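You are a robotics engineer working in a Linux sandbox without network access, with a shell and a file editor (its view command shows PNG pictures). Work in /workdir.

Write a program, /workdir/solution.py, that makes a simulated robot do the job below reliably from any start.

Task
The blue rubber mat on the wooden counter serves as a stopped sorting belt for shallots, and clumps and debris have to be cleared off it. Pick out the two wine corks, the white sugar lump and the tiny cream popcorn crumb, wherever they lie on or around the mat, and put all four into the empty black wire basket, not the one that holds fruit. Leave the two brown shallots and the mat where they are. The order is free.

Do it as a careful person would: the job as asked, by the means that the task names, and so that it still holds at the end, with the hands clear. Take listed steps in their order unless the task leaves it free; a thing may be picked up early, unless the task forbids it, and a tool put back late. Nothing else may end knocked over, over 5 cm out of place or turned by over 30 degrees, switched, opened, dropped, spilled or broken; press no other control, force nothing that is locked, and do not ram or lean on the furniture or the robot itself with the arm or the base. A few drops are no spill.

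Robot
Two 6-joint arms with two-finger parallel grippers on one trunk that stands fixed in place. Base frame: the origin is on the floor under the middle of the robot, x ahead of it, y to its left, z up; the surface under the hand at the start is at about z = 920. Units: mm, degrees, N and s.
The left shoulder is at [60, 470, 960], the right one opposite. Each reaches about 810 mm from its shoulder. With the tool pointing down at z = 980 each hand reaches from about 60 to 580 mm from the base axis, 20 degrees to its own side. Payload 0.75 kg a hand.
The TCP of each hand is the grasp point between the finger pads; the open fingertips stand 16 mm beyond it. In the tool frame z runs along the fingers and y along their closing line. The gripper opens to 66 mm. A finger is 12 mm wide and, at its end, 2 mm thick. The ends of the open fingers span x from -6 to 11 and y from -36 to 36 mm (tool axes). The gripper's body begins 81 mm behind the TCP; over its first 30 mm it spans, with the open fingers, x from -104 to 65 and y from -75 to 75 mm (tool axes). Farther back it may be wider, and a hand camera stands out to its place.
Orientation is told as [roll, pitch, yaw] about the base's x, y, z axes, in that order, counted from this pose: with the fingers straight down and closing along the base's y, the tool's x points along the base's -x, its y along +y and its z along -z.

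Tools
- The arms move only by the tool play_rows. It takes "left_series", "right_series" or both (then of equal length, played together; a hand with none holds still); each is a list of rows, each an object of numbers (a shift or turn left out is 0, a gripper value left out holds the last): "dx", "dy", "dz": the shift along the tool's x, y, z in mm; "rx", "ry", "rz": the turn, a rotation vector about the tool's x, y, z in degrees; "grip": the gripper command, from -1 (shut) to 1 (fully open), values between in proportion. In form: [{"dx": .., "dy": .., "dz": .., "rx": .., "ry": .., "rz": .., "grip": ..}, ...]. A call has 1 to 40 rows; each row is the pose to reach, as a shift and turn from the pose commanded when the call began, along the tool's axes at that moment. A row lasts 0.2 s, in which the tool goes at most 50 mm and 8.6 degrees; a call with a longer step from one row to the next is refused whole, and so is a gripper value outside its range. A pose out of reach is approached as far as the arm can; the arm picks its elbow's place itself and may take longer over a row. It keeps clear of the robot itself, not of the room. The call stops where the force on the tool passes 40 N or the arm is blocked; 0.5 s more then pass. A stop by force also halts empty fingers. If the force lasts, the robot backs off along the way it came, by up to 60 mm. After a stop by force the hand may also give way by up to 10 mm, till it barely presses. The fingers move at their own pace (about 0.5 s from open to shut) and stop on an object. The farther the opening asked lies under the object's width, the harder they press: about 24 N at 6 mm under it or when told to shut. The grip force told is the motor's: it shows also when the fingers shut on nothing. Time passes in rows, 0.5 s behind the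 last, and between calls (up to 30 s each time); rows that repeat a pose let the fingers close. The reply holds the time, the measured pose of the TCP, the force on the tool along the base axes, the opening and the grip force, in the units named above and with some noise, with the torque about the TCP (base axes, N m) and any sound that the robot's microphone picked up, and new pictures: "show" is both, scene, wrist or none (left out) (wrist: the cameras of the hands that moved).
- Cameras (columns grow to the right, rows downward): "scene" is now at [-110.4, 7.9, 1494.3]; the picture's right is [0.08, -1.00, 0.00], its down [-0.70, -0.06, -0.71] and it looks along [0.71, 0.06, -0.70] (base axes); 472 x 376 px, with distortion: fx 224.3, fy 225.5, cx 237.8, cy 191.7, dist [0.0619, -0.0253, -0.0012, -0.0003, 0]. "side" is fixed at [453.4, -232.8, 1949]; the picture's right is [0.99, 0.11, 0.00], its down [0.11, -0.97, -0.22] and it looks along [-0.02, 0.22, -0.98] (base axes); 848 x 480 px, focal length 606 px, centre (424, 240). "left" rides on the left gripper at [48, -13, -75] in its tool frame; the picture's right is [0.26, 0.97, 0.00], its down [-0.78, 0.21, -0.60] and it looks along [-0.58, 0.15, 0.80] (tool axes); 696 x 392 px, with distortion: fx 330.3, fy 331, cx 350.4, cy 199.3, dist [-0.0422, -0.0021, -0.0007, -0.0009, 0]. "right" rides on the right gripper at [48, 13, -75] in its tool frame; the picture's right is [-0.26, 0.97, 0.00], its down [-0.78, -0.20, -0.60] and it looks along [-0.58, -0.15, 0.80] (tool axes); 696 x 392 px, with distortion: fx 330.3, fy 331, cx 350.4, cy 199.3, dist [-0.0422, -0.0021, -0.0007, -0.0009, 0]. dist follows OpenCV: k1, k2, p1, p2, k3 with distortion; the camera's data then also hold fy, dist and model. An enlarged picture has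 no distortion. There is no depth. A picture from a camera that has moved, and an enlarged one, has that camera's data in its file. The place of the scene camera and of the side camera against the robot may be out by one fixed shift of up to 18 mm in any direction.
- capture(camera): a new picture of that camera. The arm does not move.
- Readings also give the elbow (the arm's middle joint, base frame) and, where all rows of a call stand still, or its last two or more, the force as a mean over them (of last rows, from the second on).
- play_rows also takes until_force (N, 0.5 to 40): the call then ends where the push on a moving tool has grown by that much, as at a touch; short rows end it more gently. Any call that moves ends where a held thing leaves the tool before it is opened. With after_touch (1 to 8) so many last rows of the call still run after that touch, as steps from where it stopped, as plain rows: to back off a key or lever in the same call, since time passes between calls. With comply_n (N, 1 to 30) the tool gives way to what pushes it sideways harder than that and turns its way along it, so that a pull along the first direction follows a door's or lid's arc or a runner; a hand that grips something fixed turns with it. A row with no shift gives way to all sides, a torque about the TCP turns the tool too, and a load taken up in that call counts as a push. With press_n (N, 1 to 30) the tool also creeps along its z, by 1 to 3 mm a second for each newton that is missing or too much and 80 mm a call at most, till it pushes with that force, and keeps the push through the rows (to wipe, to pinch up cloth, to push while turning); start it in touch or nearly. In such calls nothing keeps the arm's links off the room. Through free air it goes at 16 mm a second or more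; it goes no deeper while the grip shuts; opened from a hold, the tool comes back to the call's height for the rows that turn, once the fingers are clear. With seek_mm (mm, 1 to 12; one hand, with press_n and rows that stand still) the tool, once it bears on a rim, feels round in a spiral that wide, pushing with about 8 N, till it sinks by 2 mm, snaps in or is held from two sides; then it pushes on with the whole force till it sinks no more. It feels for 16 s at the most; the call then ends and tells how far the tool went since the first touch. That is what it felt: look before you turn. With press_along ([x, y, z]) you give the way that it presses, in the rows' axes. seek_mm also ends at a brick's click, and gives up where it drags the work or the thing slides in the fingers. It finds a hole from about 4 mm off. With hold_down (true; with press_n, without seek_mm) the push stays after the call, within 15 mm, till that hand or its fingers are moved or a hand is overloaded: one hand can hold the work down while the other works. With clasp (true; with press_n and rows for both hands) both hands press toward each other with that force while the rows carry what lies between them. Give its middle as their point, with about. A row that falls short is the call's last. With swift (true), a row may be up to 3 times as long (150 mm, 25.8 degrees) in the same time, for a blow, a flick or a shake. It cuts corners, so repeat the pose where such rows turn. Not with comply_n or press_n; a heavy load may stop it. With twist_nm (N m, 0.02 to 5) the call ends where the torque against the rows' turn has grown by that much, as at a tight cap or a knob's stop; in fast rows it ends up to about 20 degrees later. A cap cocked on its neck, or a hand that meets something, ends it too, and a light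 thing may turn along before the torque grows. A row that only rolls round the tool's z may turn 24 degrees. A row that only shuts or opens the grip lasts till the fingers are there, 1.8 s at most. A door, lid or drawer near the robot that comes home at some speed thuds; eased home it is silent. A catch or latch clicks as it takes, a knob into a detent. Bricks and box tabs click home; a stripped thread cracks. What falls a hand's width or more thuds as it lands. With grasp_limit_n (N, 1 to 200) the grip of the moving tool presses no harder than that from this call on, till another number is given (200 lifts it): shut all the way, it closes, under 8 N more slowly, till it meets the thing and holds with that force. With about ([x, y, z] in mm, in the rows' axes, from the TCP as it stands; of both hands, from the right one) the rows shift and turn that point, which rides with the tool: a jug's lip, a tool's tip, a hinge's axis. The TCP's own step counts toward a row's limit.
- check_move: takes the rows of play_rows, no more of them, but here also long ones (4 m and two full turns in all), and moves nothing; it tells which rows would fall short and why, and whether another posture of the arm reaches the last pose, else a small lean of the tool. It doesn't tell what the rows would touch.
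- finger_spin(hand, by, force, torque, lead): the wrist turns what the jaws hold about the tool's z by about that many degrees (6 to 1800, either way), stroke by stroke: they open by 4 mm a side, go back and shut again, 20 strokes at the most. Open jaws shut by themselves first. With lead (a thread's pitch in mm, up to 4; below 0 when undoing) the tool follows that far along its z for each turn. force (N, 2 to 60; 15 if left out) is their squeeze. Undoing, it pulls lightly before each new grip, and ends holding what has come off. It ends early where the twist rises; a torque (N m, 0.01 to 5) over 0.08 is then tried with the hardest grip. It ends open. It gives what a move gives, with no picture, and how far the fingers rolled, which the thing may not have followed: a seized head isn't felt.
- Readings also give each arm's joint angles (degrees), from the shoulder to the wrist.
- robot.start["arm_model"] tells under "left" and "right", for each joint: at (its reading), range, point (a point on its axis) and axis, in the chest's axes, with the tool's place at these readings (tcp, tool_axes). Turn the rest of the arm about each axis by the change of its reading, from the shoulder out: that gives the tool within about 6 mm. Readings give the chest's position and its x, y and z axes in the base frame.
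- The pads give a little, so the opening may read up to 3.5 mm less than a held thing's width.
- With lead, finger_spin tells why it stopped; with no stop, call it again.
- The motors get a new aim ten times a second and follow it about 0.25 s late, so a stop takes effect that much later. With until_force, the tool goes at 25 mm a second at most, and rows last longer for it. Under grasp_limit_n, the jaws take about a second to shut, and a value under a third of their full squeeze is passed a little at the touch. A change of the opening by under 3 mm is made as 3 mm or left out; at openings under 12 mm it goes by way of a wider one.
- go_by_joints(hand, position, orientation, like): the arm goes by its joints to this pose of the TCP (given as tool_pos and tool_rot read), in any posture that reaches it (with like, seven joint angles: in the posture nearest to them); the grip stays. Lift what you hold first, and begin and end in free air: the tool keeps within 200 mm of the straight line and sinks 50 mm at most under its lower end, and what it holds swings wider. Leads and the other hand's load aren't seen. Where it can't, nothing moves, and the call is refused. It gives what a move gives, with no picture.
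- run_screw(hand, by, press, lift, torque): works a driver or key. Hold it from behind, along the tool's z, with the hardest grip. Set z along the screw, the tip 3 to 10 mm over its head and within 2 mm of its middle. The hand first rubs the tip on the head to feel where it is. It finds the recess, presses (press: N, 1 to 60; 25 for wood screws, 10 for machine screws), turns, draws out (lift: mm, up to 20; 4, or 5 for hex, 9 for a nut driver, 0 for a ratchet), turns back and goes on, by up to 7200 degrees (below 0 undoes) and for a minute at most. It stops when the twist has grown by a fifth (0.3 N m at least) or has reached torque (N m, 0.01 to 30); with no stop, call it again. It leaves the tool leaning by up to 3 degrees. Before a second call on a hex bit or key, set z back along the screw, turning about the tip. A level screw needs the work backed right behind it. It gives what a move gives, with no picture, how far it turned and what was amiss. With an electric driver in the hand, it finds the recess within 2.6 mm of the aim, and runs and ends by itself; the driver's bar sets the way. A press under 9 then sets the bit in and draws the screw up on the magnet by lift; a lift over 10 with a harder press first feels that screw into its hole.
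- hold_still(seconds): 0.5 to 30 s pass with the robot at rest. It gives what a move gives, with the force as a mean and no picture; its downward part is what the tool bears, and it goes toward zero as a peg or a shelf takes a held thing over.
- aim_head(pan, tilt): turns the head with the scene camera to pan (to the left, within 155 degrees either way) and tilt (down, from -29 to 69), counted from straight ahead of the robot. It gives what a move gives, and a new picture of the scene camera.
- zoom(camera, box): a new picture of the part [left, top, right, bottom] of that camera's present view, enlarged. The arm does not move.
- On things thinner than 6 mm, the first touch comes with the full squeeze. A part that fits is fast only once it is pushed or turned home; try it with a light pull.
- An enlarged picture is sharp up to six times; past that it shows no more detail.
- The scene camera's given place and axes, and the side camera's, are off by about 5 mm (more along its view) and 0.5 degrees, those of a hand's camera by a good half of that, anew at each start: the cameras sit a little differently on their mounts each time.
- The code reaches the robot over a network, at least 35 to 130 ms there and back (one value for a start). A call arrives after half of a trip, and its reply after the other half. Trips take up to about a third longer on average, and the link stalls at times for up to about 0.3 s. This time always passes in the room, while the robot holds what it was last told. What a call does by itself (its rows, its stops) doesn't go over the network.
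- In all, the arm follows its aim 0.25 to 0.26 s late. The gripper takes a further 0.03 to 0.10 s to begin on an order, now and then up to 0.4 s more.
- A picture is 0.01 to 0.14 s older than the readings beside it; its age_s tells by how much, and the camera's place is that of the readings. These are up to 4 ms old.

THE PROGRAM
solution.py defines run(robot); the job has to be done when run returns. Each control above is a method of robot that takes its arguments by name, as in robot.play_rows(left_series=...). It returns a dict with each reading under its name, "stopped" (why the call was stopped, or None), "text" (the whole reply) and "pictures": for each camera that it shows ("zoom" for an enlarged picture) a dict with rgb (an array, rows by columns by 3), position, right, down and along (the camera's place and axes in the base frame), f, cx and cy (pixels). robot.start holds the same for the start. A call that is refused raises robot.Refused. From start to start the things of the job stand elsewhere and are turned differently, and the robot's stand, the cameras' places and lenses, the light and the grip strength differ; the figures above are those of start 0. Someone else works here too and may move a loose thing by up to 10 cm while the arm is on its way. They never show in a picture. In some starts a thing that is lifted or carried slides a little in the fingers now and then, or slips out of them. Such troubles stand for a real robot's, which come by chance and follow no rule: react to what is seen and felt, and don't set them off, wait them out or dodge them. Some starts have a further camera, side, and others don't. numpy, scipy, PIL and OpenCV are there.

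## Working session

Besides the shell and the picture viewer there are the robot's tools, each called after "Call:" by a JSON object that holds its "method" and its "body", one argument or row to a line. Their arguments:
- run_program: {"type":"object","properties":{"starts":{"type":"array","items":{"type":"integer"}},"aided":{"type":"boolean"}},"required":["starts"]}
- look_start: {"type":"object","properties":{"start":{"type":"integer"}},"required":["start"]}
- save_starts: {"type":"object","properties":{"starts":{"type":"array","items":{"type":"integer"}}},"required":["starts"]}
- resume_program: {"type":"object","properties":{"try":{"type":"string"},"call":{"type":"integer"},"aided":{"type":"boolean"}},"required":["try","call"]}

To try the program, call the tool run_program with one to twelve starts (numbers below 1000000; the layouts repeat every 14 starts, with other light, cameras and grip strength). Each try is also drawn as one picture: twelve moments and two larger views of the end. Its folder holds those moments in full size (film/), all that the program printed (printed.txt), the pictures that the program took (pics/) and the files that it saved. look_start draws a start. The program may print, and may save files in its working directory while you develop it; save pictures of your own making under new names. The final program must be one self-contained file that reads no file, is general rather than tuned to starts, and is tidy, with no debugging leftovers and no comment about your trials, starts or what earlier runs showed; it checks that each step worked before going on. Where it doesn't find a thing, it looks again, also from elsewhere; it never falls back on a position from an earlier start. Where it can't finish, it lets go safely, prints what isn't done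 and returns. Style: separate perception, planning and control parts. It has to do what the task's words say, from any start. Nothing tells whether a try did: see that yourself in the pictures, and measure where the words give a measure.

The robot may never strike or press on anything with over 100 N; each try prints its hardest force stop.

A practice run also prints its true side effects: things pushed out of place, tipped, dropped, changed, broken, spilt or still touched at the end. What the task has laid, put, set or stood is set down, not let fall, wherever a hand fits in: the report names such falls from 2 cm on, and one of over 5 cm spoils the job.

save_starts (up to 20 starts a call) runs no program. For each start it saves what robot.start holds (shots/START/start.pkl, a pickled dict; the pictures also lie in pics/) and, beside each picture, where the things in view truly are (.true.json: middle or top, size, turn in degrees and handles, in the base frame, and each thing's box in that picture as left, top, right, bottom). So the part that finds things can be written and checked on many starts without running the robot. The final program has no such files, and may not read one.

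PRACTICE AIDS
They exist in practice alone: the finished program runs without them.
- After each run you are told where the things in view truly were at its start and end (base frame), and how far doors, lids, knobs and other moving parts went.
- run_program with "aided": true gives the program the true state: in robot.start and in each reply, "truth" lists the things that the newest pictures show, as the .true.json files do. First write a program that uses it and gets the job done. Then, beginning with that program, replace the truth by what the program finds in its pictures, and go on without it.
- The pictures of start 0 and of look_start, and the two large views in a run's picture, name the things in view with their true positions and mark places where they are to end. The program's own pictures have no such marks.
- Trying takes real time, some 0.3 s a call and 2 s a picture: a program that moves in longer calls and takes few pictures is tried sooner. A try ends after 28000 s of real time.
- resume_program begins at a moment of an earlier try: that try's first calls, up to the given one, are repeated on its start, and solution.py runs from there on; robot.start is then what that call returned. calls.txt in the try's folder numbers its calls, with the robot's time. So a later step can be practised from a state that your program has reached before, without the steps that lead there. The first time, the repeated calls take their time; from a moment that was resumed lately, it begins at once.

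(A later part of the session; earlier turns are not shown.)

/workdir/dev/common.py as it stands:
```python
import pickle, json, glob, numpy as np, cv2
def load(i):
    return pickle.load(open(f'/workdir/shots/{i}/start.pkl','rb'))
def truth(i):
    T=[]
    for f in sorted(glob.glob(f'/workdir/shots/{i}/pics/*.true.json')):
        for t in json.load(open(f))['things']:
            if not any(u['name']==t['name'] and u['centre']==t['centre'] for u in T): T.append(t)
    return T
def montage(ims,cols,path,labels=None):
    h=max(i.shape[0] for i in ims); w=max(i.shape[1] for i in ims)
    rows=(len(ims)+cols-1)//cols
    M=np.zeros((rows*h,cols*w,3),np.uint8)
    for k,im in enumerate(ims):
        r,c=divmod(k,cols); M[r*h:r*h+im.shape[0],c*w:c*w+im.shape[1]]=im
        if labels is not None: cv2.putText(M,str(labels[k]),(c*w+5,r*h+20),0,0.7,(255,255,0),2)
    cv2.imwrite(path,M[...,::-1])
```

```bash
cd /workdir; cat parts/c_planning* parts/d_control*
```

```text
# ======================================================================================
# Planning
# ======================================================================================

LEANS = np.arange(-15, 56, 5)
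LEAST_CLEARANCE = 2.5
OVER_THE_RIM = RIM_Z + 35
WAY_IN = np.linspace(1, 0, 10) ** 1.2  # the share of an approach that is still to go at each of its points


def wall_distances():
    """The distance to the wire basket's wall, by radius and by height over the counter, in half millimetres."""
    free = np.ones((600, 600), np.uint8)
    cv2.polylines(free, [np.round(2 * (BASKET_WALL - [0, COUNTER_Z]))[:, ::-1].astype(np.int32)], False, 0)
    return ndimage.distance_transform_edt(free) / 2 - 3


WALL_DISTANCE = wall_distances()


@dataclass
class Load:
    """A thing in the fingers: as it lay, and the tool pose that took it."""
    thing: Thing
    place: np.ndarray
    yaw: float
    lean: float
    width: float

    def in_tool_frame(self, points):
        return (points - self.place) @ tool_axes(self.yaw, self.lean)


@dataclass
class Reach:
    """A straight way from a stand-off to the pose where a thing is taken or let go."""
    hand: str
    path: np.ndarray
    opening: float
    cost: float
    load: Load

    @property
    def standoff(self):
        return self.path[0]


@dataclass
class Transfer:
    pick: Reach
    taker: str  # the hand for which the thing is set down on the mat, or None if it goes to the basket
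    cost: float
    difficulty: float  # the share of the cost that comes from where the thing lies


def combinations(*choices):
    """Every combination of the choices, as one array for each."""
    picks = np.meshgrid(*[np.arange(len(choice)) for choice in choices], indexing="ij")
    return [np.asarray(choice, float)[pick.ravel()] for choice, pick in zip(choices, picks)]


def beyond(value, scale):
    return (np.maximum(value, 0) / scale) ** 2


def grip_point(lean, height):
    """The middle of a leaning finger's level section this high over its lowest corner, in the tool frame."""
    levels = FINGER_PROFILE @ tool_axes(0, lean)[2, [0, 2]]
    lowest = levels.argmin()
    x, z = np.mean([[np.interp(levels[lowest] + height, levels[side], FINGER_PROFILE[side, i]) for i in (0, 1)]
                    for side in (np.s_[lowest::-1], np.s_[lowest:])], 0)
    return x, 0, z


def strain(joints):
    """The cost of a nearly straight elbow, and of a wrist rolled far round."""
    return beyond(STRAIGHT_ELBOW + 42 - joints[..., 2], 9) + beyond(np.abs(joints[..., 5]) - 90, 40)


def crowding(clearance):
    return beyond(18 - clearance, 5) + 5 * np.maximum(LEAST_CLEARANCE + 2 - clearance, 0)


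class Planner:
    def __init__(self, world, calibrations):
        self.world, self.calibrations = world, calibrations
        self.allowance = 0.0  # by how much a hand may graze things where it finds no way otherwise

    def kinematics(self, hand):
        return self.calibrations[hand].kinematics

    def clearance(self, hand, joints, opening, load=None, but=None, landing=False):
        """The least gap between an arm and the things round it. When landing, the fingers may be low."""
        elbow, wrist, tcp, axes = self.kinematics(hand).chain(joints)
        fingers = both_fingers(FINGER_BALLS[:, :3], np.broadcast_to(opening, joints.shape[:-1]))
        carried = np.zeros((0, 4)) if load is None else load.thing.balls
        rigid = np.vstack([carried[:, :3] if load is None else load.in_tool_frame(carried[:, :3]),
                           BODY_BALLS[hand][:, :3]])
        on_tool = np.concatenate([fingers, np.broadcast_to(rigid, joints.shape[:-1] + rigid.shape)], -2)
        forearm = wrist[..., None, :] + np.array([[0.15], [0.3], [0.45], [0.6]]) * (elbow - wrist)[..., None, :]
        centres = np.concatenate([tcp[..., None, :] + on_tool @ transposed(axes), forearm], -2)
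        radii = np.r_[FINGER_BALLS[:, 3], FINGER_BALLS[:, 3], carried[:, 3], BODY_BALLS[hand][:, 3], 38, 38, 30, 30]
        above = centres[..., 2] - MAT_Z
        if landing:
            above[..., :2 * len(FINGER_BALLS) + len(carried)] = np.inf
        return (np.minimum(above, self.distance(centres, but) + self.allowance) - radii).min(-1)

    def distance(self, points, but):
        """The distance from points to the baskets and the small things."""
        world = self.world
        x, y, z = flat = points.reshape(-1, 3).T
        cells = np.clip(2 * np.array([np.hypot(x - world.basket[0], y - world.basket[1]), z - COUNTER_Z]), 0, 599)
        nearest = WALL_DISTANCE[tuple(cells.astype(int))]
        if world.fruit is not None:
            aside = np.hypot(x - world.fruit[0], y - world.fruit[1]) - FRUIT_BASKET_RADIUS
            nearest = np.minimum(nearest, np.maximum(aside, z - FRUIT_BASKET_TOP))
        balls = np.vstack([np.zeros((1, 4))] + [thing.balls for thing in world.loose if thing is not but]
                          + [thing.balls for thing in world.stored])
        low = z < MAT_Z + 95
        if low.any():
            nearest[low] = np.minimum(nearest[low], (cdist(balls[:, :3], flat.T[low]) - balls[:, 3:]).min(0))
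        return nearest.reshape(points.shape[:-1])

    def cheapest(self, hand, propose, ranges, way_in, **around):
        """Search ranges of choices for the best tool pose with a clear way to it.

        propose(choices) gives tool places, tool axes, openings and costs; way_in(joints) gives the paths
        to such poses. Returns (choice, joint path, cost), or None if even the best is too tight.
        """
        kinematics, random = self.kinematics(hand), np.random.default_rng(0)
        low, high = np.transpose(ranges)
        choices = random.uniform(low, high, (50 * 2 ** len(ranges) + 1000, len(ranges)))
        for spread, first_cut in ((0.1, 800), (0.06, 300), (0.03, 300), (0.015, 200), (0, 200)):
            places, axes, openings, costs = propose(choices.T)
            ends = kinematics.joints(places, axes)
            guesses = np.where(within_limits(ends), costs + strain(ends), np.inf)
            kept = np.argsort(guesses)[:min(first_cut, np.isfinite(guesses).sum())]
            if not len(kept):
                return None
            gaps = self.clearance(hand, ends[kept], openings[kept], landing=True, **around)
            kept = kept[np.argsort(guesses[kept] + crowding(gaps))[:first_cut // 6]]
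            paths = way_in(ends[kept])
            gaps = self.clearance(hand, paths, openings[kept], landing=True, **around).min(0)
            totals = np.where(within_limits(paths).all(0), costs[kept] + strain(paths).max(0) + crowding(gaps), np.inf)
            order = np.argsort(totals)
            leaders = choices[kept[order[:12]]]
            offspring = np.repeat(leaders, 40, 0) + random.normal(0, spread * (high - low), (40 * len(leaders), len(low)))
            choices = np.vstack([leaders, np.clip(offspring, low, high)])
        best = order[0]
        if gaps[best] < LEAST_CLEARANCE or not np.isfinite(totals[best]):
            return None
        return leaders[0], paths[:, best], totals[best]

    def pick(self, hand, thing, lean_wish=None, like=None, failures=()):
        """The best way for a hand to take a thing, or None. It keeps close to an earlier plan that it is like."""
        shape, towards = thing.shape, bearing(hand, thing.foot)
        over_surface = max(0.7, shape.height / 2 - 12)
        grips = np.array([grip_point(lean, shape.height / 2 - over_surface) for lean in LEANS])

        def propose(choices):
            yaws, leans, spares = choices
            axes = tool_axes(yaws, leans)
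            places = thing.middle - apply(axes, np.column_stack([np.interp(leans, LEANS, grip) for grip in grips.T]))
            askew = np.min([np.abs((yaws - thing.yaw - face) % 180 - 90) for face in shape.faces] or [0 * yaws], 0)
            costs = (beyond(np.abs(leans - 10) - 10, 16) + ((yaws - towards) / 70) ** 2 + beyond(26 - spares, 10)
                     + np.where(askew > 22, np.inf, (askew / 8) ** 2))
            if lean_wish is not None:
                costs += ((leans - lean_wish) / 8) ** 2
            if like is not None:
                costs += np.minimum(((yaws - like.load.yaw) / 8) ** 2, 3)
            for failed in failures:
                costs += 6 * (failed.hand == hand) * np.exp(-((yaws - failed.load.yaw) / 25) ** 2)
            return places, axes, np.ptp(axes[:, :, 1] @ thing.points.T, axis=1) + spares, costs

        def along_the_fingers(joints):
            places, axes = self.kinematics(hand).pose(joints)
            return self.kinematics(hand).joints(places - np.multiply.outer(75 * WAY_IN, axes[:, :, 2]), axes)

        ranges = [(towards - 120, towards + 120), LEANS[[0, -1]], (11, 26)]
        best = self.cheapest(hand, propose, ranges, along_the_fingers, but=thing)
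        if best is None:
            return None
        choice, path, cost = best
        place, _, opening, _ = (value[0] for value in propose(choice[:, None]))
        return Reach(hand, path, min(opening, FULL_OPENING), cost,
                     Load(thing, place, choice[0], choice[1], opening - choice[2]))

    def put(self, hand, load, centre, half, site, rise, tilt_scale, failures, leans=(-15, 55), drops=(-12, 28)):
        """The best way to set a load down within half a square's side of a centre, or None.

        site(spots) gives the height of the ground at spots, and their costs. The tool may be spun about
        its own axis, and may let go a little above the ground, where there is no room otherwise.
        """
        towards, opening = bearing(hand, centre), load.width + 12
        middle = load.in_tool_frame(load.thing.middle)
        tips = both_fingers(np.insert(FINGER_PROFILE, 1, 2, 1), opening)
        points = load.in_tool_frame(load.thing.points)

        def propose(choices):
            spots, (yaws, leans, spins, drops) = choices[:2].T, choices[2:]
            spins, drops = np.sign(spins) * np.maximum(np.abs(spins) - 10, 0), np.maximum(drops, 1)
            axes = tool_axes(yaws, leans) @ turn(2, spins)
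            ground, costs = site(spots)
            bottoms = (axes[:, 2] @ points.T).min(1)
            heights = drops - np.minimum(bottoms, (axes[:, 2] @ tips.T).min(1))
            places, falls = at_height(spots - apply(axes, middle)[:, :2], ground + heights), heights + bottoms
            tilts = np.degrees(np.arccos(np.clip(axes[:, 2] @ tool_axes(0, load.lean)[2], -1, 1)))
            costs = (costs + (tilts / tilt_scale) ** 2 + beyond(leans - 20, 30) + ((yaws - towards) / 45) ** 2
                     + (spins / 25) ** 2 + (falls - 1) / 4 + beyond(np.minimum(falls, 28) - 12, 3))
            for failed in failures:
                costs += 15 * np.exp(-(length(spots - failed.load.thing.foot[:2]) / 25) ** 2)
            return places, axes, np.full(len(yaws), opening), costs

        def by_the_shoulder(joints):
            swing = np.degrees(np.arcsin(rise / length(centre - SHOULDER[hand][:2])))
            return joints - np.multiply.outer(WAY_IN, [[0, swing - 1.5, 2, 0, 0, 0]])

        ranges = [*(centre[:, None] + [-half, half]), (towards - 50, towards + 50), leans, (-55, 55), drops]
        best = self.cheapest(hand, propose, ranges, by_the_shoulder, load=load, but=load.thing)
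        if best is None:
            return None
        choice, path, cost = best
        spot, yaw, lean = choice[:2], choice[2], choice[3]
        resting = replace(load.thing, foot=at_height(spot, site(spot)[0]), yaw=load.thing.yaw + yaw - load.yaw)
        return Reach(hand, path, opening, cost, replace(load, thing=resting, yaw=yaw, lean=lean))

    def put_in_basket(self, hand, load, failures=()):
        """Low things go to the far side of the basket's floor and corks to its sides, to leave room for the rest."""
        centre = self.world.basket

        def site(spots):
            ahead, aside = ((spots - centre) @ turn(2, bearing(hand, centre))[:2, :2]).T
            out_of_the_way = np.abs(aside) if load.thing.kind == "cork" else ahead / 2
            return basket_ground_z(centre, spots), ((np.hypot(ahead, aside) - 28) / 14) ** 2 + 1 - out_of_the_way / 42

        put = partial(self.put, hand, load, centre, 58, site, OVER_THE_RIM - BASKET_FLOOR_Z, 14, failures)
        return put() or put(leans=(45, 80), drops=(15, 75))  # the hand does not fit in at the end of its reach

    def put_on_mat(self, taker, hand, load, failures=()):
        """Set a load down in the open on the mat, where the taker gets at it easily."""
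        mat = self.world.mat

        def site(spots):
            room = self.distance(at_height(spots, MAT_Z + 20), load.thing)
            costs = (beyond(length(spots - SHOULDER[taker][:2]) - 560, 50) + beyond(55 - room, 12)
                     + beyond(60 - mat.inset(spots), 20) + beyond(30 - mat.inset(spots), 2)
                     + beyond(RIM_RADIUS + 70 - length(spots - self.world.basket), 20))
            return MAT_Z, costs

        spots = Grid(mat.centre, MAT_HALF, 10).places.reshape(-1, 2)
        reach_costs = beyond(length(spots - SHOULDER[hand][:2]) - 600, 50)
        centre = spots[np.argmin(site(spots)[1] + reach_costs)]
        return self.put(hand, load, centre, 25, site, 60, 4 if load.thing.shape.height > 25 else 9, failures)

    def pick_and_put(self, hand, thing, put, failures=()):
        """A pick and a put that suit each other, as (cost, pick, put), or None."""
        options, wish = [], None
        for _ in range(2):
            pick = self.pick(hand, thing, wish, failures=failures)
            down = pick and put(hand, pick.load)
            if down is None:
                break
            options.append((pick.cost + down.cost, pick, down))
            if abs(down.load.lean - pick.load.lean) < 4:
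                break
            wish = down.load.lean
        return min(options, key=lambda option: option[0], default=None)

    def transfer(self, thing, failures):
        """How to begin moving a thing to the basket, or None."""
        taker, giver = sorted(HANDS, key=lambda hand: length(self.world.basket - SHOULDER[hand][:2]))
        options = []
        for hand in (taker, giver):
            direct = self.pick_and_put(hand, thing, self.put_in_basket, failures)
            if direct:
                options.append(Transfer(direct[1], None, direct[0], direct[1].cost))
                if hand == taker and direct[1].cost < 4:
                    return options[0]
        first = self.pick_and_put(giver, thing, partial(self.put_on_mat, taker), failures)
        if first and length(first[2].load.thing.foot - thing.foot) > 30:
            with self.world.supposing([other for other in self.world.loose if other is not thing]):
                second = self.pick_and_put(taker, first[2].load.thing, self.put_in_basket)
            if second:
                options.append(Transfer(first[1], taker, first[1].cost + second[0] + 5, first[1].cost + second[1].cost))
        return min(options, key=lambda option: option.cost, default=None)

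    def next_transfer(self, things, failures_at):
        """The first transfer that other debris does not hinder, or else the least hard, or None.

        Low things go first: they leave most room in the basket.
        """
        options = []
        for thing in sorted(things, key=lambda thing: (self.world.misses_at(thing) // 2, thing.score < SURE,
                                                       thing.kind == "cork", length(thing.foot[:2] - self.world.basket))):
            option = self.transfer(thing, failures_at(thing))
            if option is None:
                continue
            if option.difficulty < 7:
                return option
            with self.world.supposing([other for other in self.world.loose if other is thing or other not in things]):
                alone = self.transfer(thing, ())
            if alone is None or option.difficulty < alone.difficulty + 4:
                return option
            options.append(option)
        return min(options, key=lambda option: option.difficulty, default=None)

    def look(self, hand, target, yaw_wish=0, lean_wish=0, height_wish=1100):
        """Joint angles from which a hand's camera sees a point ahead of the fingers, or None."""
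        camera, towards = self.calibrations[hand].on_tool, bearing(hand, target)
        yaws, leans, heights, rows = combinations(towards + yaw_wish * np.array([1, 0.5, 0]), LEANS[:-2],
                                                  np.arange(OVER_THE_RIM + 25, 1230, 20), [50, 80, 110, 150, 190])
        axes = tool_axes(yaws, leans)
        sight = apply(axes @ camera.axes, camera.rays(np.c_[np.full(len(rows), camera.lens[0, 2]), rows]))
        lens = apply(axes, camera.place)
        places = target + sight * ((heights + lens[:, 2] - target[2]) / np.minimum(sight[:, 2], -0.25))[:, None] - lens
        joints = self.kinematics(hand).joints(places, axes)
        costs = (((yaws - towards - yaw_wish) / 30) ** 2 + ((leans - lean_wish) / 12) ** 2
                 + ((heights - height_wish) / 50) ** 2 + ((rows - 100) / 60) ** 2 + strain(joints))
        usable = within_limits(joints) & (sight[:, 2] < -0.25) & (length(places[:, :2] - SHOULDER[hand][:2]) > 200)
        usable &= (places[:, 0] > 200) & (self.clearance(hand, joints, FULL_OPENING) > 30)
        return joints[np.where(usable, costs, np.inf).argmin()] if usable.any() else None

    def raised(self, hand, joints, height):
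        """The arm swung up about its shoulder till the TCP is at least this high."""
        swung = joints - np.multiply.outer(np.arange(0, 60, 0.5), np.eye(6)[1])
        return swung[np.argmax(self.kinematics(hand).pose(swung)[0][:, 2] >= height)]

    def way_up(self, hand, joints, height):
        """Postures that raise the TCP to a height, and then bend the elbow if it is stretched.

        Shoulder and elbow turn the same way round meanwhile, so that their frictions cancel in the force reading.
        """
        flex = max(STRETCHED_ELBOW - joints[2], 0) * np.array([0, 0, 1, 0, -1, 0])
        top = self.raised(hand, joints + flex, height)
        return [joints, top - flex - [0, 0.7, 0.7, 0, 0, 0], top] if flex.any() else [joints, top]

    def route(self, hand, start, goal, opening, load=None):
        """The lowest clear way between two postures: up, across and down."""
        around = dict(opening=opening, load=load)
        wanted = min(22, self.clearance(hand, np.array([start, goal]), **around).min() - 1)
        best_gap, best = -np.inf, None
        for heights in sorted(product((0, 1000, 1040, 1080, 1120, 1170), repeat=2), key=sum):
            path = np.array(self.way_up(hand, start, heights[0]) + self.way_up(hand, goal, heights[1])[::-1])
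            gap = self.clearance(hand, self.kinematics(hand).subdivide(path, 12, 4), **around).min()
            if gap >= wanted:
                return path[1:]
            if gap > best_gap:
                best_gap, best = gap, path[1:]
        if best_gap < min(LEAST_CLEARANCE, wanted - 3):
            raise Trouble(f"no clear way for the {hand} hand")
        return best


# ======================================================================================
# Control
# ======================================================================================

def read_joints(reply, hand):
    """An arm's joint angles, with their rounding made up for by the finer reading of the TCP."""
    kinematics = Kinematics(hand)
    joints = np.delete(reply[f"{hand}_joint angles"], 2) * JOINT_SIGNS[hand]
    place = kinematics.pose(joints)[0]
    slopes = (kinematics.pose(joints + 0.01 * np.eye(6))[0] - place).T / 0.01
    return joints + np.linalg.pinv(slopes) @ (reply[f"{hand}_tool_pos"] - place)


class Arm:
    """Moves one soft arm along joint paths, aiming ahead of each joint by its sag and its friction."""
    MOST_ROWS = 36

    def __init__(self, robot, hand):
        self.robot, self.hand = robot, hand
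        self.kinematics = Kinematics(hand)
        self.drag = np.zeros(6)  # where each joint rests in its band of friction, from -1 to 1
        self.roughness = np.ones(6)
        self.read(robot.start)

    def read(self, reply):
        self.joints = read_joints(reply, self.hand)
        self.opening = reply[f"{self.hand}_gripper_width"]

    def sag_and_friction(self, joints):
        """The joints' lags in degrees; those of shoulder and elbow grow with the weight that they bear."""
        elbow, wrist, tcp = (((point - SHOULDER[self.hand])[..., :2] * heading(joints[..., 0])).sum(-1)
                             for point in self.kinematics.chain(joints)[:3])
        outboard = 0.0083 * wrist + 0.004 * tcp
        torques = np.multiply.outer(outboard + 0.0081 * elbow, np.eye(6)[1])
        torques += np.multiply.outer(outboard - 0.0123 * elbow, np.eye(6)[2])
        sag = [0, 0, 0, 0, -0.07, 0] - torques * [0, 0.15, 0.1, 0, 0, 0]
        friction = [0.12, 0.55, 0, 0.12, 0.2, 0.2] + np.abs(torques) * [0, 0.065, 0.14, 0, 0, 0]
        return sag, friction * self.roughness

    def play(self, rows, **options):
        """Play rows. Returns False if a force that may be mere friction has stopped them."""
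        try:
            reply = self.robot.play_rows(**{f"{self.hand}_series": rows}, **options)
        except self.robot.Refused as refusal:
            raise Trouble(f"the {self.hand} arm refused a move: {refusal}") from refusal
        self.read(reply)
        if reply["stopped"]:
            self.drag = np.zeros(6)
            if "force" not in reply["stopped"] or self.joints[2] > STRETCHED_ELBOW + 10:
                raise Trouble(f"the {self.hand} arm was {reply['stopped']}")
        return not reply["stopped"]

    def track(self, path, rest, opening):
        """Play a finely divided path that begins at the present posture. Returns whether it was played through."""
        drags = [self.drag]
        for change in np.diff(path, axis=0):
            drags.append(np.clip(drags[-1] + change / 0.03, -1, 1))
        sag, friction = self.sag_and_friction(path)
        aims = self.kinematics.subdivide(path + sag + friction * drags, 45, 8)
        for first in range(0, len(aims) - 1, self.MOST_ROWS):
            places, axes = self.kinematics.pose(aims[first:first + self.MOST_ROWS + 1])
            steps = np.c_[(places[1:] - places[0]) @ axes[0], rotation_vector(axes[0].T @ axes[1:])]
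            rows = [dict(zip(("dx", "dy", "dz", "rx", "ry", "rz"), row)) for row in steps.tolist()]
            if opening is not None:
                rows[0]["grip"] = grip_command(opening)
            if not self.play(rows + rows[-1:] * rest):
                return False
        self.drag = drags[-1]
        return True

    def follow(self, path, step=28, rest=0, opening=None):
        """Go through joint postures, at most step mm a row, and then rest for some rows."""
        for _ in range(3):
            path = self.kinematics.subdivide(np.vstack([self.joints, path]), step, step / 5)
            if self.track(path, rest, opening):
                return
            path = path[min(self.error(path).argmin() + 1, len(path) - 1):]
        raise Trouble(f"the {self.hand} arm keeps being stopped by a force")

    def error(self, goal):
        return length(self.kinematics.pose(goal)[0] - self.kinematics.pose(self.joints)[0])

    def settle(self, goal, tolerance):
        """Set the arm right in free air, and learn its friction from how far the joints that reverse fall short."""
        for _ in range(3):
            if self.error(goal) > tolerance:
                before = self.drag
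                self.follow(goal, 8, rest=2)
                short = np.clip((goal - self.joints) * self.drag / self.sag_and_friction(goal)[1], -0.5, 0.5)
                self.roughness = np.clip(self.roughness * (1 + 0.25 * short * (before * self.drag < -0.99)), 0.6, 1.6)

    def approach(self, path, tolerance):
        """Go slowly along a path, set right short of its end, and land. Returns how far off its end the hand stays."""
        self.follow(path[:-1], 10, rest=2)
        if self.error(path[-2]) < 10:
            self.settle(path[-2], 1.3 * tolerance)
            self.follow(path[-1], 4, rest=2)
            for slack in (1, 1.5):
                if slack * tolerance < self.error(path[-1]) < 8:
                    self.follow(path[-1], 4, rest=2)
        return self.error(path[-1])

    def withdraw(self, path):
        """Go back along a path to its beginning, from the nearest point of it."""
        self.follow(path[max(self.error(path).argmin() - 1, 0)::-1], 12)

    def grip(self, opening, force=None):
        options = {} if force is None else {"grasp_limit_n": force}
        self.play([{"grip": grip_command(opening)}] * 3, **options)

    def wait(self, seconds):
        self.read(self.robot.hold_still(seconds=seconds))

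    def picture(self):
        self.wait(0.6)
        return View.of(self.robot.capture(camera=self.hand)["pictures"][self.hand])


def grip_command(opening):
    return float(np.clip(2 * opening / FULL_OPENING - 1, -1, 1))


class Head:
    """The head camera. It stays as last aimed and takes enlarged pictures of places."""

    def __init__(self, robot):
        self.robot, self.wide = robot, None

    def aim(self, pan, tilt):
        self.wide = View.of(self.robot.aim_head(pan=pan, tilt=tilt)["pictures"]["scene"])
        return self.wide

    def picture(self):
        return View.of(self.robot.capture(camera="scene")["pictures"]["scene"])

    def zoom(self, points):
        pixels = self.wide.project(points)
        low = np.clip(np.floor(pixels.min(0)) - 2, 0, self.wide.size - 20)
        high = np.clip(np.ceil(pixels.max(0)) + 2, low + 20, self.wide.size)
        reply = self.robot.zoom(camera="scene", box=[int(v) for v in (*low, *high)])
        return View.of(reply["pictures"]["zoom"])
```

```bash
cd /workdir; cat parts/z_dev.py parts/y_wood.py; cat dev/pics.py; for s in 39 41 44; do echo == $s; grep -v follow runs/010_start$s/log.txt | grep -n -i "basket" | tail -5 | cut -c1-300; done
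```

```text
# ---------------- development wrapper (not part of the final program) ----------------
import pickle, traceback, time, functools
np.set_printoptions(precision=1, suppress=True, linewidth=220)
LOG, LINES = [], []
NOW = [0.0]


def note(*a):
    LINES.append(f"[{len(LOG):3d} {NOW[0]:6.1f}] " + " ".join(str(x) for x in a))


_print = print
def print(*a):
    note("PRINT", *a)
    _print(f"[{len(LOG)}]", *a)


class Recorder:
    def __init__(self, robot):
        self._r, self.start, self.Refused = robot, robot.start, robot.Refused
        self._keep("start", {}, robot.start)

    def _keep(self, name, kw, r):
        d = {k: v for k, v in r.items() if k != "pictures"}
        d["pictures"] = {c: dict(p) for c, p in r.get("pictures", {}).items()}
        d["call"], d["kw"] = name, kw
        NOW[0] = r.get("time", NOW[0])
        LOG.append(d)
        if r.get("stopped"):
            note("STOPPED", r["stopped"], r.get("left_force"), r.get("right_force"))
        for line in r.get("text", "").split("\n"):
            if "sound" in line.lower() or "heard" in line.lower():
                note("SOUND", line)

    def __getattr__(self, name):
        f = getattr(self._r, name)
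        def call(**kw):
            r = f(**kw)
            self._keep(name, kw, r)
            return r
        return call


def tell(t):
    return f"{t.kind[:5]}{'' if t.shape.usual else '*'}({t.foot[0]:.0f},{t.foot[1]:.0f} y{t.yaw % 180:.0f} s{t.score:.2f})"


def tell_reach(r):
    if r is None:
        return None
    return (f"{r.hand} {tell(r.load.thing)} yaw {r.load.yaw:.0f} lean {r.load.lean:.0f} open {r.opening:.0f} "
            f"bend {r.path[:, 2].min() - 11.3:.0f} cost {r.cost:.1f}")


def after(cls, name, say):
    f = getattr(cls, name)
    @functools.wraps(f)
    def g(self, *a, **k):
        r = f(self, *a, **k)
        s = say(self, r, *a, **k)
        if s is not None:
            note(name, s)
        return r
    setattr(cls, name, g)


def before(cls, name, say):
    f = getattr(cls, name)
    @functools.wraps(f)
    def g(self, *a, **k):
        note(">" + name, say(self, *a, **k))
        return f(self, *a, **k)
    setattr(cls, name, g)


def err(arm, goal):
    return arm.kinematics.pose(arm.joints)[0] - arm.kinematics.pose(goal)[0]


_find = find_things
SEEN = []
def find_things(top, region, expected=()):
    r = _find(top, region, expected)
    SEEN.append(dict(n=len(LOG), cls=type(top).__name__, place=top.view.place, axes=top.view.axes, centre=top.grid.places.mean((0, 1)),
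                     mat=(JOB[0].world.mat.centre, JOB[0].world.mat.yaw), basket=JOB[0].world.basket,
                     found=[(SHAPES.index(t.shape), t.foot, t.yaw, t.score) for t in r]))
    note("found", type(top).__name__[:6], " ".join(map(tell, r)))
    return r
after(World, "see_basket", lambda s, r, *a: "STORED " + " ".join(map(tell, s.stored)))
before(Job, "search", lambda s: s.world.missing)
after(Job, "survey", lambda s, r, *a, **k: "MAP " + " ".join(map(tell, s.world.loose)) + " | stored " + " ".join(map(tell, s.world.stored)))
after(Job, "find_work", lambda s, r: f"{s.world.mat} basket {s.world.basket} fruit {s.world.fruit} head {s.head_calibration.values}")
after(Job, "sight_basket", lambda s, r, around, reach: f"{r[0]} {r[1]:.2f} from {around}" if r[1] < 0.45 or length(r[0] - around) > 2.5 else None)
after(Job, "calibrate", lambda s, r, h: f"{h} {s.calibrations[h].values} good {s.calibrations[h].fit()}/{len(s.calibrations[h].sightings)}")
before(Job, "line_up", lambda s, r: tell_reach(r))
after(Planner, "next_transfer", lambda s, r, *a: r and f"taker {r.taker} cost {r.cost:.1f} diff {r.difficulty:.1f}")
after(Arm, "approach", lambda s, r, p, t: f"{s.hand} err {err(s, p[-1])} joints {s.joints - p[-1]} force {LOG[-1][s.hand + '_force']}")
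after(Arm, "grip", lambda s, r, *a, **k: f"{s.hand} {a} width {s.opening} force {LOG[-1][s.hand + '_grasp_force']}")
after(Arm, "follow", lambda s, r, p, *a, **k: f"{s.hand} to {s.kinematics.pose(np.atleast_2d(p)[-1])[0]} err {err(s, np.atleast_2d(p)[-1])} F {LOG[-1][s.hand + '_force']} w {s.opening}")
_approach = Arm.approach
JOB = []
def approach(self, path, tolerance):
    job = JOB[0]
    f = __import__("sys")._getframe(1)
    r = f.f_locals.get("reach")
    if r is not None:
        note("REACH", tell_reach(r), "tcp", job.planner.kinematics(self.hand).pose(path[-1])[0])
    result = _approach(self, path, tolerance)
    if DEV_PICTURES:
        job.head.zoom(job.planner.kinematics(self.hand).pose(path[-1])[0] + np.array([[-50, -50, -20], [50, 50, 60], [50, -50, 60], [-50, 50, -20]]))
        self.robot.capture(camera=self.hand)
    return result
Arm.approach = approach
DEV_PICTURES = False


def run(robot):
    t0 = time.process_time()
    try:
        job = Job(Recorder(robot))
        JOB.append(job)
        job.run()
    except Exception:
        note(traceback.format_exc())
        _print(traceback.format_exc()[-900:])
    _print("cpu %.0f s, robot time %.0f s, calls %d" % (time.process_time() - t0, NOW[0], len(LOG)))
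    open("log.txt", "w").write("\n".join(LINES) + "\n")
    pickle.dump(LOG, open("log.pkl", "wb"))
    pickle.dump(SEEN, open("seen.pkl", "wb"))


# data collection: put the things on the wood, and take pictures
def tiles(job):
    c = job.world.mat.centre
    for dx, dy in ((-160, -300), (-160, 0), (160, -300)):
        job.head.zoom(Mat(c + [dx, dy], 0).corners(-10))

def scatter(job):
    job.park(); job.find_work(); job.survey()
    for hand in HANDS:
        job.calibrate(hand); job.park()
    note("REFERENCE"); tiles(job)
    c, planner = job.world.mat.centre, job.planner
    spots = [c + s for s in SPOTS]
    def on_wood(hand, load, failures=()):
        site = lambda xy: (COUNTER_Z, (length(xy - spots[0]) / 10) ** 2)
        if len(spots) == 1:
            load = replace(load, thing=replace(load.thing))
            r = planner.put(hand, load, spots[0], 15, site, 60, 14, failures)
            if r: r.path[:, 5] += 40; r.path[:, 1] -= 0.7
            return r
        return planner.put(hand, load, spots[0], 15, site, 60, 6, failures)
    planner.put_in_basket = on_wood
    job.look_into_basket = lambda hand: spots.pop(0)
    for _ in range(12):
        try:
            job.let_go(); job.survey()
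            job.world.loose = [t for t in job.world.loose if job.world.mat.inset(t.foot) > 0]
            if not job.world.debris or not spots: break
            job.move_next()
        except Trouble as t:
            print(t)
    job.park(); note("TILES"); tiles(job)
    for t in job.world.stored:
        for lean, h in ((0, 1090), (20, 1130)):
            g = planner.look("right", t.foot, 0, lean, h)
            if g is not None:
                job.go("right", g, 66, rest=2); note("LOOK", tell(t)); job.arms["right"].picture()
        r = planner.pick("right", t, but_stored=None) if False else None
        job.world.stored, keep = [], job.world.stored
        r = planner.pick("right", t)
        job.world.stored = keep
        if r:
            job.go("right", r.standoff, r.opening, rest=2); note("STANDOFF", tell(t)); job.arms["right"].picture()
    job.park()
    pickle.dump(dict(mat=(c, job.world.mat.yaw), basket=job.world.basket, head=job.head_calibration.values,
                     hands={h: job.calibrations[h].values for h in HANDS}), open("state.pkl", "wb"))
    job.arms["left"].robot.play_rows(left_series=[{}], right_series=[{}], show="both")
SPOTS = [(-110, -215), (-140, -275), (-135, -345), (-130, -410)]
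Job.run = scatter
import pickle,sys,numpy as np,cv2
from common import montage
def pics(run,idx,cols=3,w=560,out='view/m.png'):
    L=pickle.load(open(f'/workdir/runs/{run}/log.pkl','rb')); ims=[];lab=[]
    for i in idx:
        for c,p in L[i-1]['pictures'].items():
            im=np.ascontiguousarray(p['rgb']); s=min(w/im.shape[1],w*0.8/im.shape[0])
            ims.append(cv2.resize(im,None,fx=s,fy=s,interpolation=cv2.INTER_AREA)); lab.append(f'{i} {c}')
    montage(ims,cols,'/workdir/dev/'+out,lab)
if __name__=='__main__':
    pics(sys.argv[1],[int(a) for a in sys.argv[2].split(',')],*map(int,sys.argv[3:]))
== 39
81:[168  284.9] see_basket STORED cork(507,-99 y152 s0.92) popco(547,-103 y166 s0.81) sugar(539,-141 y130 s0.81)
86:[173  295.4] sight_basket [ 525.5 -122.1] 0.42 from [ 524.5 -121.1]
94:[195  334.2] found Basket cork(507,-99 y152 s0.92) popco(547,-102 y166 s0.80) cork(564,-127 y160 s0.86) sugar(542,-139 y132 s0.84)
95:[195  334.2] see_basket STORED cork(507,-99 y152 s0.92) cork(564,-127 y160 s0.86) sugar(542,-139 y132 s0.84) popco(547,-102 y166 s0.80)
98:[198  338.1] PRINT Done: both corks, the sugar lump and the popcorn crumb are in the basket.
== 41
100:[205  359.5] found Basket popco(509,-23 y3 s0.84) cork(512,-90 y0 s0.87) sugar(547,-48 y148 s0.76)
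101:[205  359.5] see_basket STORED cork(512,-90 y0 s0.87) popco(509,-23 y3 s0.84) sugar(547,-48 y148 s0.76)
114:[230  407.9] found Basket cork(512,-90 y0 s0.86) popco(509,-23 y3 s0.78) cork*(482,-39 y69 s0.83) sugar(548,-47 y153 s0.75)
115:[230  407.9] see_basket STORED cork(512,-90 y0 s0.86) cork*(482,-39 y69 s0.83) popco(509,-23 y3 s0.78) sugar(548,-47 y153 s0.75)
118:[233  412.1] PRINT Done: both corks, the sugar lump and the popcorn crumb are in the basket.
== 44
81:[174  300.4] see_basket STORED popco(700,-140 y164 s0.79) cork(707,-199 y0 s0.74) sugar(720,-175 y108 s0.71)
97:[200  347.2] sight_basket [ 686.4 -167.3] 0.16 from [ 686.4 -168.3]
105:[222  386.2] found Basket popco(700,-140 y164 s0.79) cork(707,-199 y0 s0.78) sugar(720,-175 y108 s0.78) cork(692,-122 y161 s0.77)
106:[222  386.2] see_basket STORED popco(700,-140 y164 s0.79) cork(707,-199 y0 s0.78) sugar(720,-175 y108 s0.78) cork(692,-122 y161 s0.77)
109:[225  389.9] PRINT Done: both corks, the sugar lump and the popcorn crumb are in the basket.
```

```bash
cd /workdir/dev; export OMP_NUM_THREADS=1 OPENBLAS_NUM_THREADS=1; python3 - <<'E'
import pickle,numpy as np,cv2
from common import montage
ims=[];lab=[]
for s,i in ((39,195),(41,230),(44,222)):
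    L=pickle.load(open(f'/workdir/runs/010_start{s}/log.pkl','rb'))
    for c,p in L[i-1]['pictures'].items():
        ims.append(np.ascontiguousarray(p['rgb'])); lab.append(f'{s} {c}')
montage(ims,2,'/workdir/dev/view/m.png',lab)
E
```

```text
(no output)
```

View /workdir/dev/view/m.png

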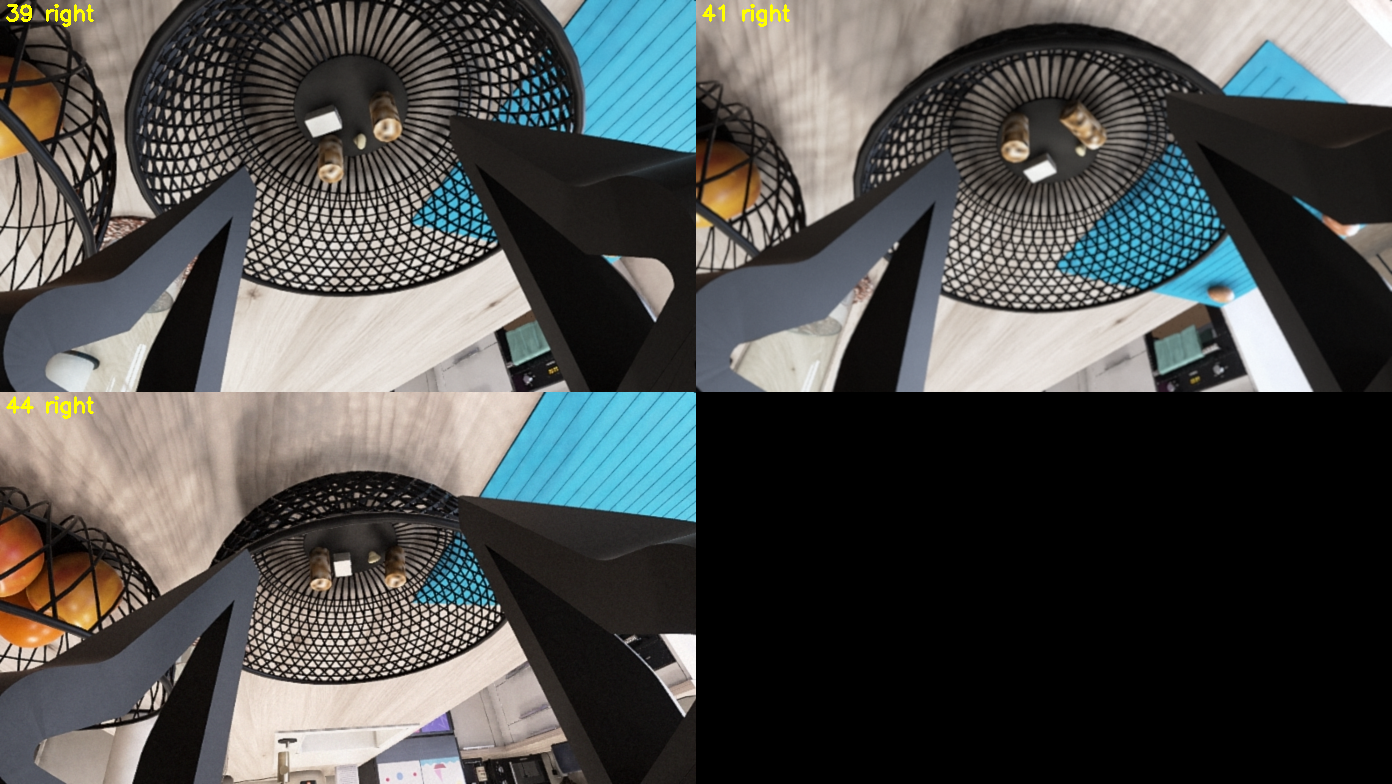

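```bash
cd /workdir; for s in 35 38; do echo == $s; n=$(grep -n "PRINT Setback" runs/010_start$s/log.txt | head -1 | cut -d: -f1); sed -n "$((n-22)),$((n+22))p" runs/010_start$s/log.txt | cut -c1-260; done
```

```text
== 35
[ 44   69.8] found Counte sugar(426,199 y0 s0.89) cork(483,122 y0 s0.83) cork(536,142 y0 s0.85) popco(353,210 y0 s0.80) shall(373,262 y90 s0.75) shall(581,268 y66 s0.61)
[ 44   69.8] found Counte shall(578,271 y87 s0.87) sugar(426,198 y177 s0.90) cork(482,120 y0 s0.88) cork(536,141 y0 s0.91) shall(374,262 y90 s0.73)
[ 44   69.8] found Counte popco(354,209 y0 s0.80) shall(578,267 y84 s0.84) sugar(426,198 y177 s0.90) cork(482,119 y0 s0.77) cork(536,140 y0 s0.87) shall(375,258 y93 s0.83)
[ 44   69.8] found Counte popco(354,209 y0 s0.77) cork(535,140 y0 s0.85)
[ 44   69.8] calibrate right [  1.7   0.7  -0.6  -4.8  -0.7  -2.9  -7.3 -12.2   0.1  -0.1  -0.3   0.8   0.8  -0.    0.   -0.2  -0.1] good 6/6
[ 45   77.3] follow right to [ 260. -470. 1160.] err [ 2.6 -2.8 -2.4] F [8.5, 1.2, 7.5] w 65.9
[ 47   77.3] found Counte shall(578,270 y93 s0.92) sugar(427,197 y177 s0.94) cork(484,120 y0 s0.92) shall(375,265 y84 s0.76) popco(354,209 y0 s0.83) cork(536,140 y0 s0.94)
[ 47   77.3] survey MAP shall(578,270 y93 s0.92) sugar(427,197 y177 s0.94) cork(484,120 y0 s0.92) shall(375,265 y84 s0.76) popco(354,209 y0 s0.83) cork(536,140 y0 s0.94) | stored 
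[ 47   77.3] next_transfer taker right cost 6.1 diff 0.4
[ 47   77.3] >line_up left sugar(427,197 y177 s0.94) yaw -3 lean 19 open 44 bend 84 cost 0.2
[ 48   82.2] follow left to [ 400.2  220.1 1078.4] err [ 0.4 -1.1 -1.4] F [-9.1, 7.9, -5.1] w 44.0
[ 50   84.6] follow left to [ 410.3  211.3 1011.1] err [1.6 0.8 0.1] F [-10.8, 8.0, -3.9] w 44.0
[ 52   85.8] found Counte shall(577,271 y96 s0.83) sugar(425,196 y177 s0.94) shall(376,268 y87 s0.80)
[ 53   87.3] follow left to [ 408.1  211.1 1011.3] err [-1.   1.8 -4.7] F [11.9, -10.9, 1.7] w 44.0
[ 53   87.3] REACH left sugar(425,196 y177 s0.94) yaw -3 lean 19 open 44 bend 84 cost 0.2 tcp [425.3 196.5 941.8]
[ 54   90.2] follow left to [431.5 210.1 945.7] err [ 0.  -1.9  3.8] F [-0.6, -1.4, 6.2] w 44.0
[ 55   91.4] follow left to [431.5 210.1 945.7] err [0.6 0.3 0.5] F [-0.1, -0.5, 6.2] w 44.0
[ 56   92.8] follow left to [433.3 210.  940.6] err [0.  0.  0.6] F [-0.5, -0.1, 10.6] w 44.0
[ 56   92.8] approach left err [0.  0.  0.6] joints [-0.1 -0.1  0.   0.3 -0.  -0.4] force [-0.5, -0.1, 10.6]
[ 57   97.5] grip left (0, 12) width 0.0 force 25.1
[ 58   99.7] grip left (np.float64(44.11680887072269),) width 43.5 force 0.0
[ 59  102.2] follow left to [ 408.1  211.1 1011.3] err [ 1.7 -1.7  1.1] F [2.7, -1.5, -8.0] w 43.7
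[ 59  102.2] PRINT Setback: the fingers shut to 0 mm at the sugar lump.
[ 60  105.6] follow left to [ 260.  470. 1160.] err [-1.6  4.5 -1.5] F [9.2, -1.2, 7.0] w 43.7
[ 62  105.6] found Counte cork(484,120 y0 s0.92) popco(355,209 y0 s0.82) cork(536,140 y0 s0.93) shall(578,270 y90 s0.92) shall(375,264 y81 s0.77) sugar(476,270 y165 s0.93)
[ 62  105.6] survey MAP cork(484,120 y0 s0.92) popco(355,209 y0 s0.82) cork(536,140 y0 s0.93) shall(578,270 y90 s0.92) shall(375,264 y81 s0.77) sugar(476,270 y165 s0.93) | stored 
[ 62  105.6] next_transfer taker right cost 6.4 diff 0.7
[ 62  105.6] >line_up left popco(355,209 y0 s0.82) yaw -95 lean -2 open 37 bend 78 cost 0.7
[ 63  112.0] follow left to [ 350.5  224.1 1078.5] err [ 1.9 -2.6  3.2] F [-7.8, 7.3, -3.9] w 36.7
[ 65  114.4] follow left to [ 361.4  214.8 1014.1] err [-2.5  2.1 -4. ] F [0.0, -0.7, 5.6] w 36.7
[ 67  115.6] found Counte popco(352,209 y0 s0.84) cork(535,139 y0 s0.77)
[ 68  117.4] follow left to [ 359.1  214.1 1013.9] err [ 1.6 -1.3  2.2] F [-10.6, 10.4, -5.3] w 36.7
[ 68  117.4] REACH left popco(352,209 y0 s0.84) yaw -96 lean -2 open 37 bend 78 cost 0.7 tcp [351.8 205.  939.8]
[ 69  120.2] follow left to [359.6 216.9 944.3] err [-0.5 -0.1 -1.4] F [0.0, -1.4, 5.6] w 36.7
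[ 70  121.4] follow left to [359.7 217.1 939. ] err [-0.8 -0.   0.6] F [10.6, -9.7, 2.2] w 37.0
[ 70  121.4] approach left err [-0.8 -0.   0.6] joints [-0.1 -0.2  0.1  0.1  0.  -0.3] force [10.6, -9.7, 2.2]
[ 71  124.5] grip left (0, 10) width 10.8 force 10.1
[ 72  126.9] follow left to [ 359.1  214.1 1013.9] err [ 0.9 -2.4 -1. ] F [1.4, -2.0, -8.3] w 10.8
[ 73  129.6] follow left to [339.2  39.7 998.9] err [1.5 3.3 3. ] F [-10.0, 16.3, -4.2] w 10.8
[ 75  131.4] follow left to [338.2  41.2 976.4] err [-1.7 -0.2 -1.3] F [0.3, -1.2, 6.0] w 10.8
[ 76  131.4] REACH left popco(328,36 y20 s0.84) yaw -76 lean -1 open 24 bend 52 cost 0.4 tcp [328.2  32.6 940.8]
[ 77  133.8] follow left to [335.8  44.8 945.1] err [ 0.4  0.8 -1.7] F [-3.5, 5.3, 1.7] w 10.8
[ 78  135.1] follow left to [335.4  45.4 941. ] err [-0.1 -1.4 -0.4] F [0.8, 0.2, 4.8] w 10.8
[ 78  135.1] approach left err [-0.1 -1.4 -0.4] joints [-0.   0.   0.  -0.2 -0.3  0.3] force [0.8, 0.2, 4.8]
[ 79  136.9] grip left (23.8,) width 23.8 force 0.1
== 38
[ 89  155.1] follow left to [359.1  10.6 943.6] err [-2.  -0.  -2.7] F [-7.9, 12.5, -2.4] w 26.4
[ 90  156.4] follow left to [358.7  11.2 939.3] err [-0.3 -1.3  1.5] F [2.4, -4.8, 0.1] w 26.4
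[ 90  156.4] approach left err [-0.3 -1.3  1.5] joints [-0.1  0.  -0.3  0.   0.1  0.2] force [2.4, -4.8, 0.1]
[ 91  157.8] grip left (39.4,) width 39.3 force 0.0
[ 92  160.2] follow left to [362.2   5.9 999.2] err [ 0.9 -0.7  3.8] F [10.1, -15.2, 1.7] w 39.3
[ 93  164.8] follow left to [ 260.  470. 1160.] err [ 0.3  0.4 -1.9] F [8.5, -1.9, 8.2] w 39.3
[ 95  164.8] found Counte cork(567,9 y0 s0.92) cork(430,69 y0 s0.92) shall(369,227 y78 s0.85) sugar(348,9 y31 s0.92) shall(572,229 y93 s0.90)
[ 95  164.8] survey MAP cork(567,9 y0 s0.92) cork(430,69 y0 s0.92) shall(369,227 y78 s0.85) sugar(348,9 y31 s0.92) shall(572,229 y93 s0.90) | stored popco(539,-164 y15 s0.80)
[ 95  164.8] next_transfer taker None cost 1.0 diff 0.2
[ 95  164.8] >line_up right sugar(348,9 y31 s0.92) yaw 31 lean 17 open 44 bend 45 cost 0.2
[ 96  171.3] follow right to [ 340.8   -9.5 1082.5] err [-0.1 -3.2  1.2] F [-9.4, -21.5, -10.0] w 43.6
[ 97  171.3] sight_basket [ 506.2 -181.5] 0.28 from [ 505.2 -181.5]
[ 98  173.7] follow right to [ 345.6    0.4 1016.2] err [ 0.1  3.  -0.3] F [-9.2, -21.0, -6.1] w 43.6
[100  174.9] found Counte cork(430,69 y0 s0.94) sugar(349,9 y31 s0.94) shall(567,223 y171 s0.57)
[101  176.8] follow right to [ 346.1    0.3 1016.1] err [-0.6  1.6 -0.7] F [12.4, 24.7, 5.0] w 43.6
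[101  176.8] REACH right sugar(349,9 y31 s0.94) yaw 31 lean 17 open 44 bend 45 cost 0.2 tcp [349.3   9.5 941.6]
[102  179.6] follow right to [361.5  12.3 949.1] err [-0.1 -1.6 -0.2] F [-4.9, -7.3, 2.4] w 43.6
[103  181.0] follow right to [362.7  13.2 944. ] err [0.6 0.8 1. ] F [1.9, 5.9, 6.4] w 43.6
[103  181.0] approach right err [0.6 0.8 1. ] joints [-0.2 -0.3  0.3  0.4 -0.7 -0.6] force [1.9, 5.9, 6.4]
[104  184.4] grip right (0, 12) width 0.0 force 0.5
[105  186.0] grip right (np.float64(44.20142154325356),) width 43.9 force 0.1
[106  188.4] follow right to [ 346.1    0.3 1016.1] err [0.4 0.6 0.9] F [-1.0, -3.3, -9.4] w 44.2
[106  188.4] PRINT Setback: the fingers shut to 0 mm at the sugar lump.
[107  193.3] follow right to [ 260. -470. 1160.] err [-2.2  0.9 -1.7] F [10.1, 2.4, 9.9] w 44.2
[109  193.3] found Counte cork(567,9 y0 s0.92) shall(369,227 y78 s0.84) shall(572,229 y93 s0.90) cork(429,68 y0 s0.93) sugar(393,44 y27 s0.91)
[109  193.3] survey MAP cork(567,9 y0 s0.92) shall(369,227 y78 s0.84) shall(572,229 y93 s0.90) cork(429,68 y0 s0.93) sugar(393,44 y27 s0.91) | stored popco(539,-164 y15 s0.80)
[109  193.3] next_transfer taker None cost 1.3 diff 0.4
[109  193.3] >line_up right sugar(393,44 y27 s0.91) yaw 28 lean 27 open 44 bend 40 cost 0.4
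[110  199.3] follow right to [ 369.8   21.8 1084.7] err [-0.6 -0.2 -2.8] F [-10.4, -22.9, -9.2] w 44.2
[111  199.3] sight_basket [ 506.2 -181.5] 0.26 from [ 505.2 -181.5]
[112  201.6] follow right to [ 374.5   31.7 1013.4] err [0.9 0.1 4.3] F [-2.5, -3.1, 3.0] w 44.2
[114  202.8] found Counte shall(370,223 y81 s0.75) cork(430,69 y0 s0.94) sugar(393,44 y27 s0.93)
[115  204.3] follow right to [ 374.1   31.5 1013.2] err [-1.  -1.5 -3.8] F [12.4, 26.8, 5.3] w 44.2
[115  204.3] REACH right sugar(393,44 y27 s0.93) yaw 28 lean 27 open 44 bend 41 cost 0.4 tcp [391.5  43.4 942. ]
[116  207.2] follow right to [400.4  48.4 950.8] err [-0.3  1.4  1.1] F [-13.6, -24.7, -3.4] w 44.2
[117  208.6] follow right to [402.4  49.7 946. ] err [-0.1 -0.  -0.3] F [2.6, 8.6, 9.6] w 44.2
[117  208.6] approach right err [-0.1 -0.  -0.3] joints [-0.  -0.3  0.8  0.  -0.8 -0.2] force [2.6, 8.6, 9.6]
[118  211.6] grip right (0, 12) width 17.5 force 10.0
[119  214.0] follow right to [ 374.1   31.5 1013.2] err [ 1.3 -1.1 -3.5] F [11.2, 18.8, 0.5] w 17.5
[120  217.3] follow right to [ 505.  -151.  1086.6] err [-0.4 -0.2 -0.8] F [16.7, 13.6, 6.4] w 17.5
[122  219.7] follow right to [ 510.3 -146.9 1030.3] err [0.6 0.8 3.6] F [-0.1, 0.2, 4.7] w 17.5
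[123  219.7] REACH right sugar(499,-155 y32 s0.93) yaw 33 lean 26 open 30 bend 68 cost 0.9 tcp [ 498.2 -155.2  943.5]
[124  223.3] follow right to [ 510.  -147.2  950.9] err [ 0.9 -0.  -0.6] F [-2.6, -2.0, 3.2] w 17.5
[125  224.9] follow right to [ 509.3 -147.7  940.5] err [ 0.4 -2.1  0.7] F [-3.8, -4.5, 3.4] w 17.5
[125  224.9] approach right err [ 0.4 -2.1  0.7] joints [-0.2 -0.1 -0.1 -0.1  0.4 -0.2] force [-3.8, -4.5, 3.4]
```

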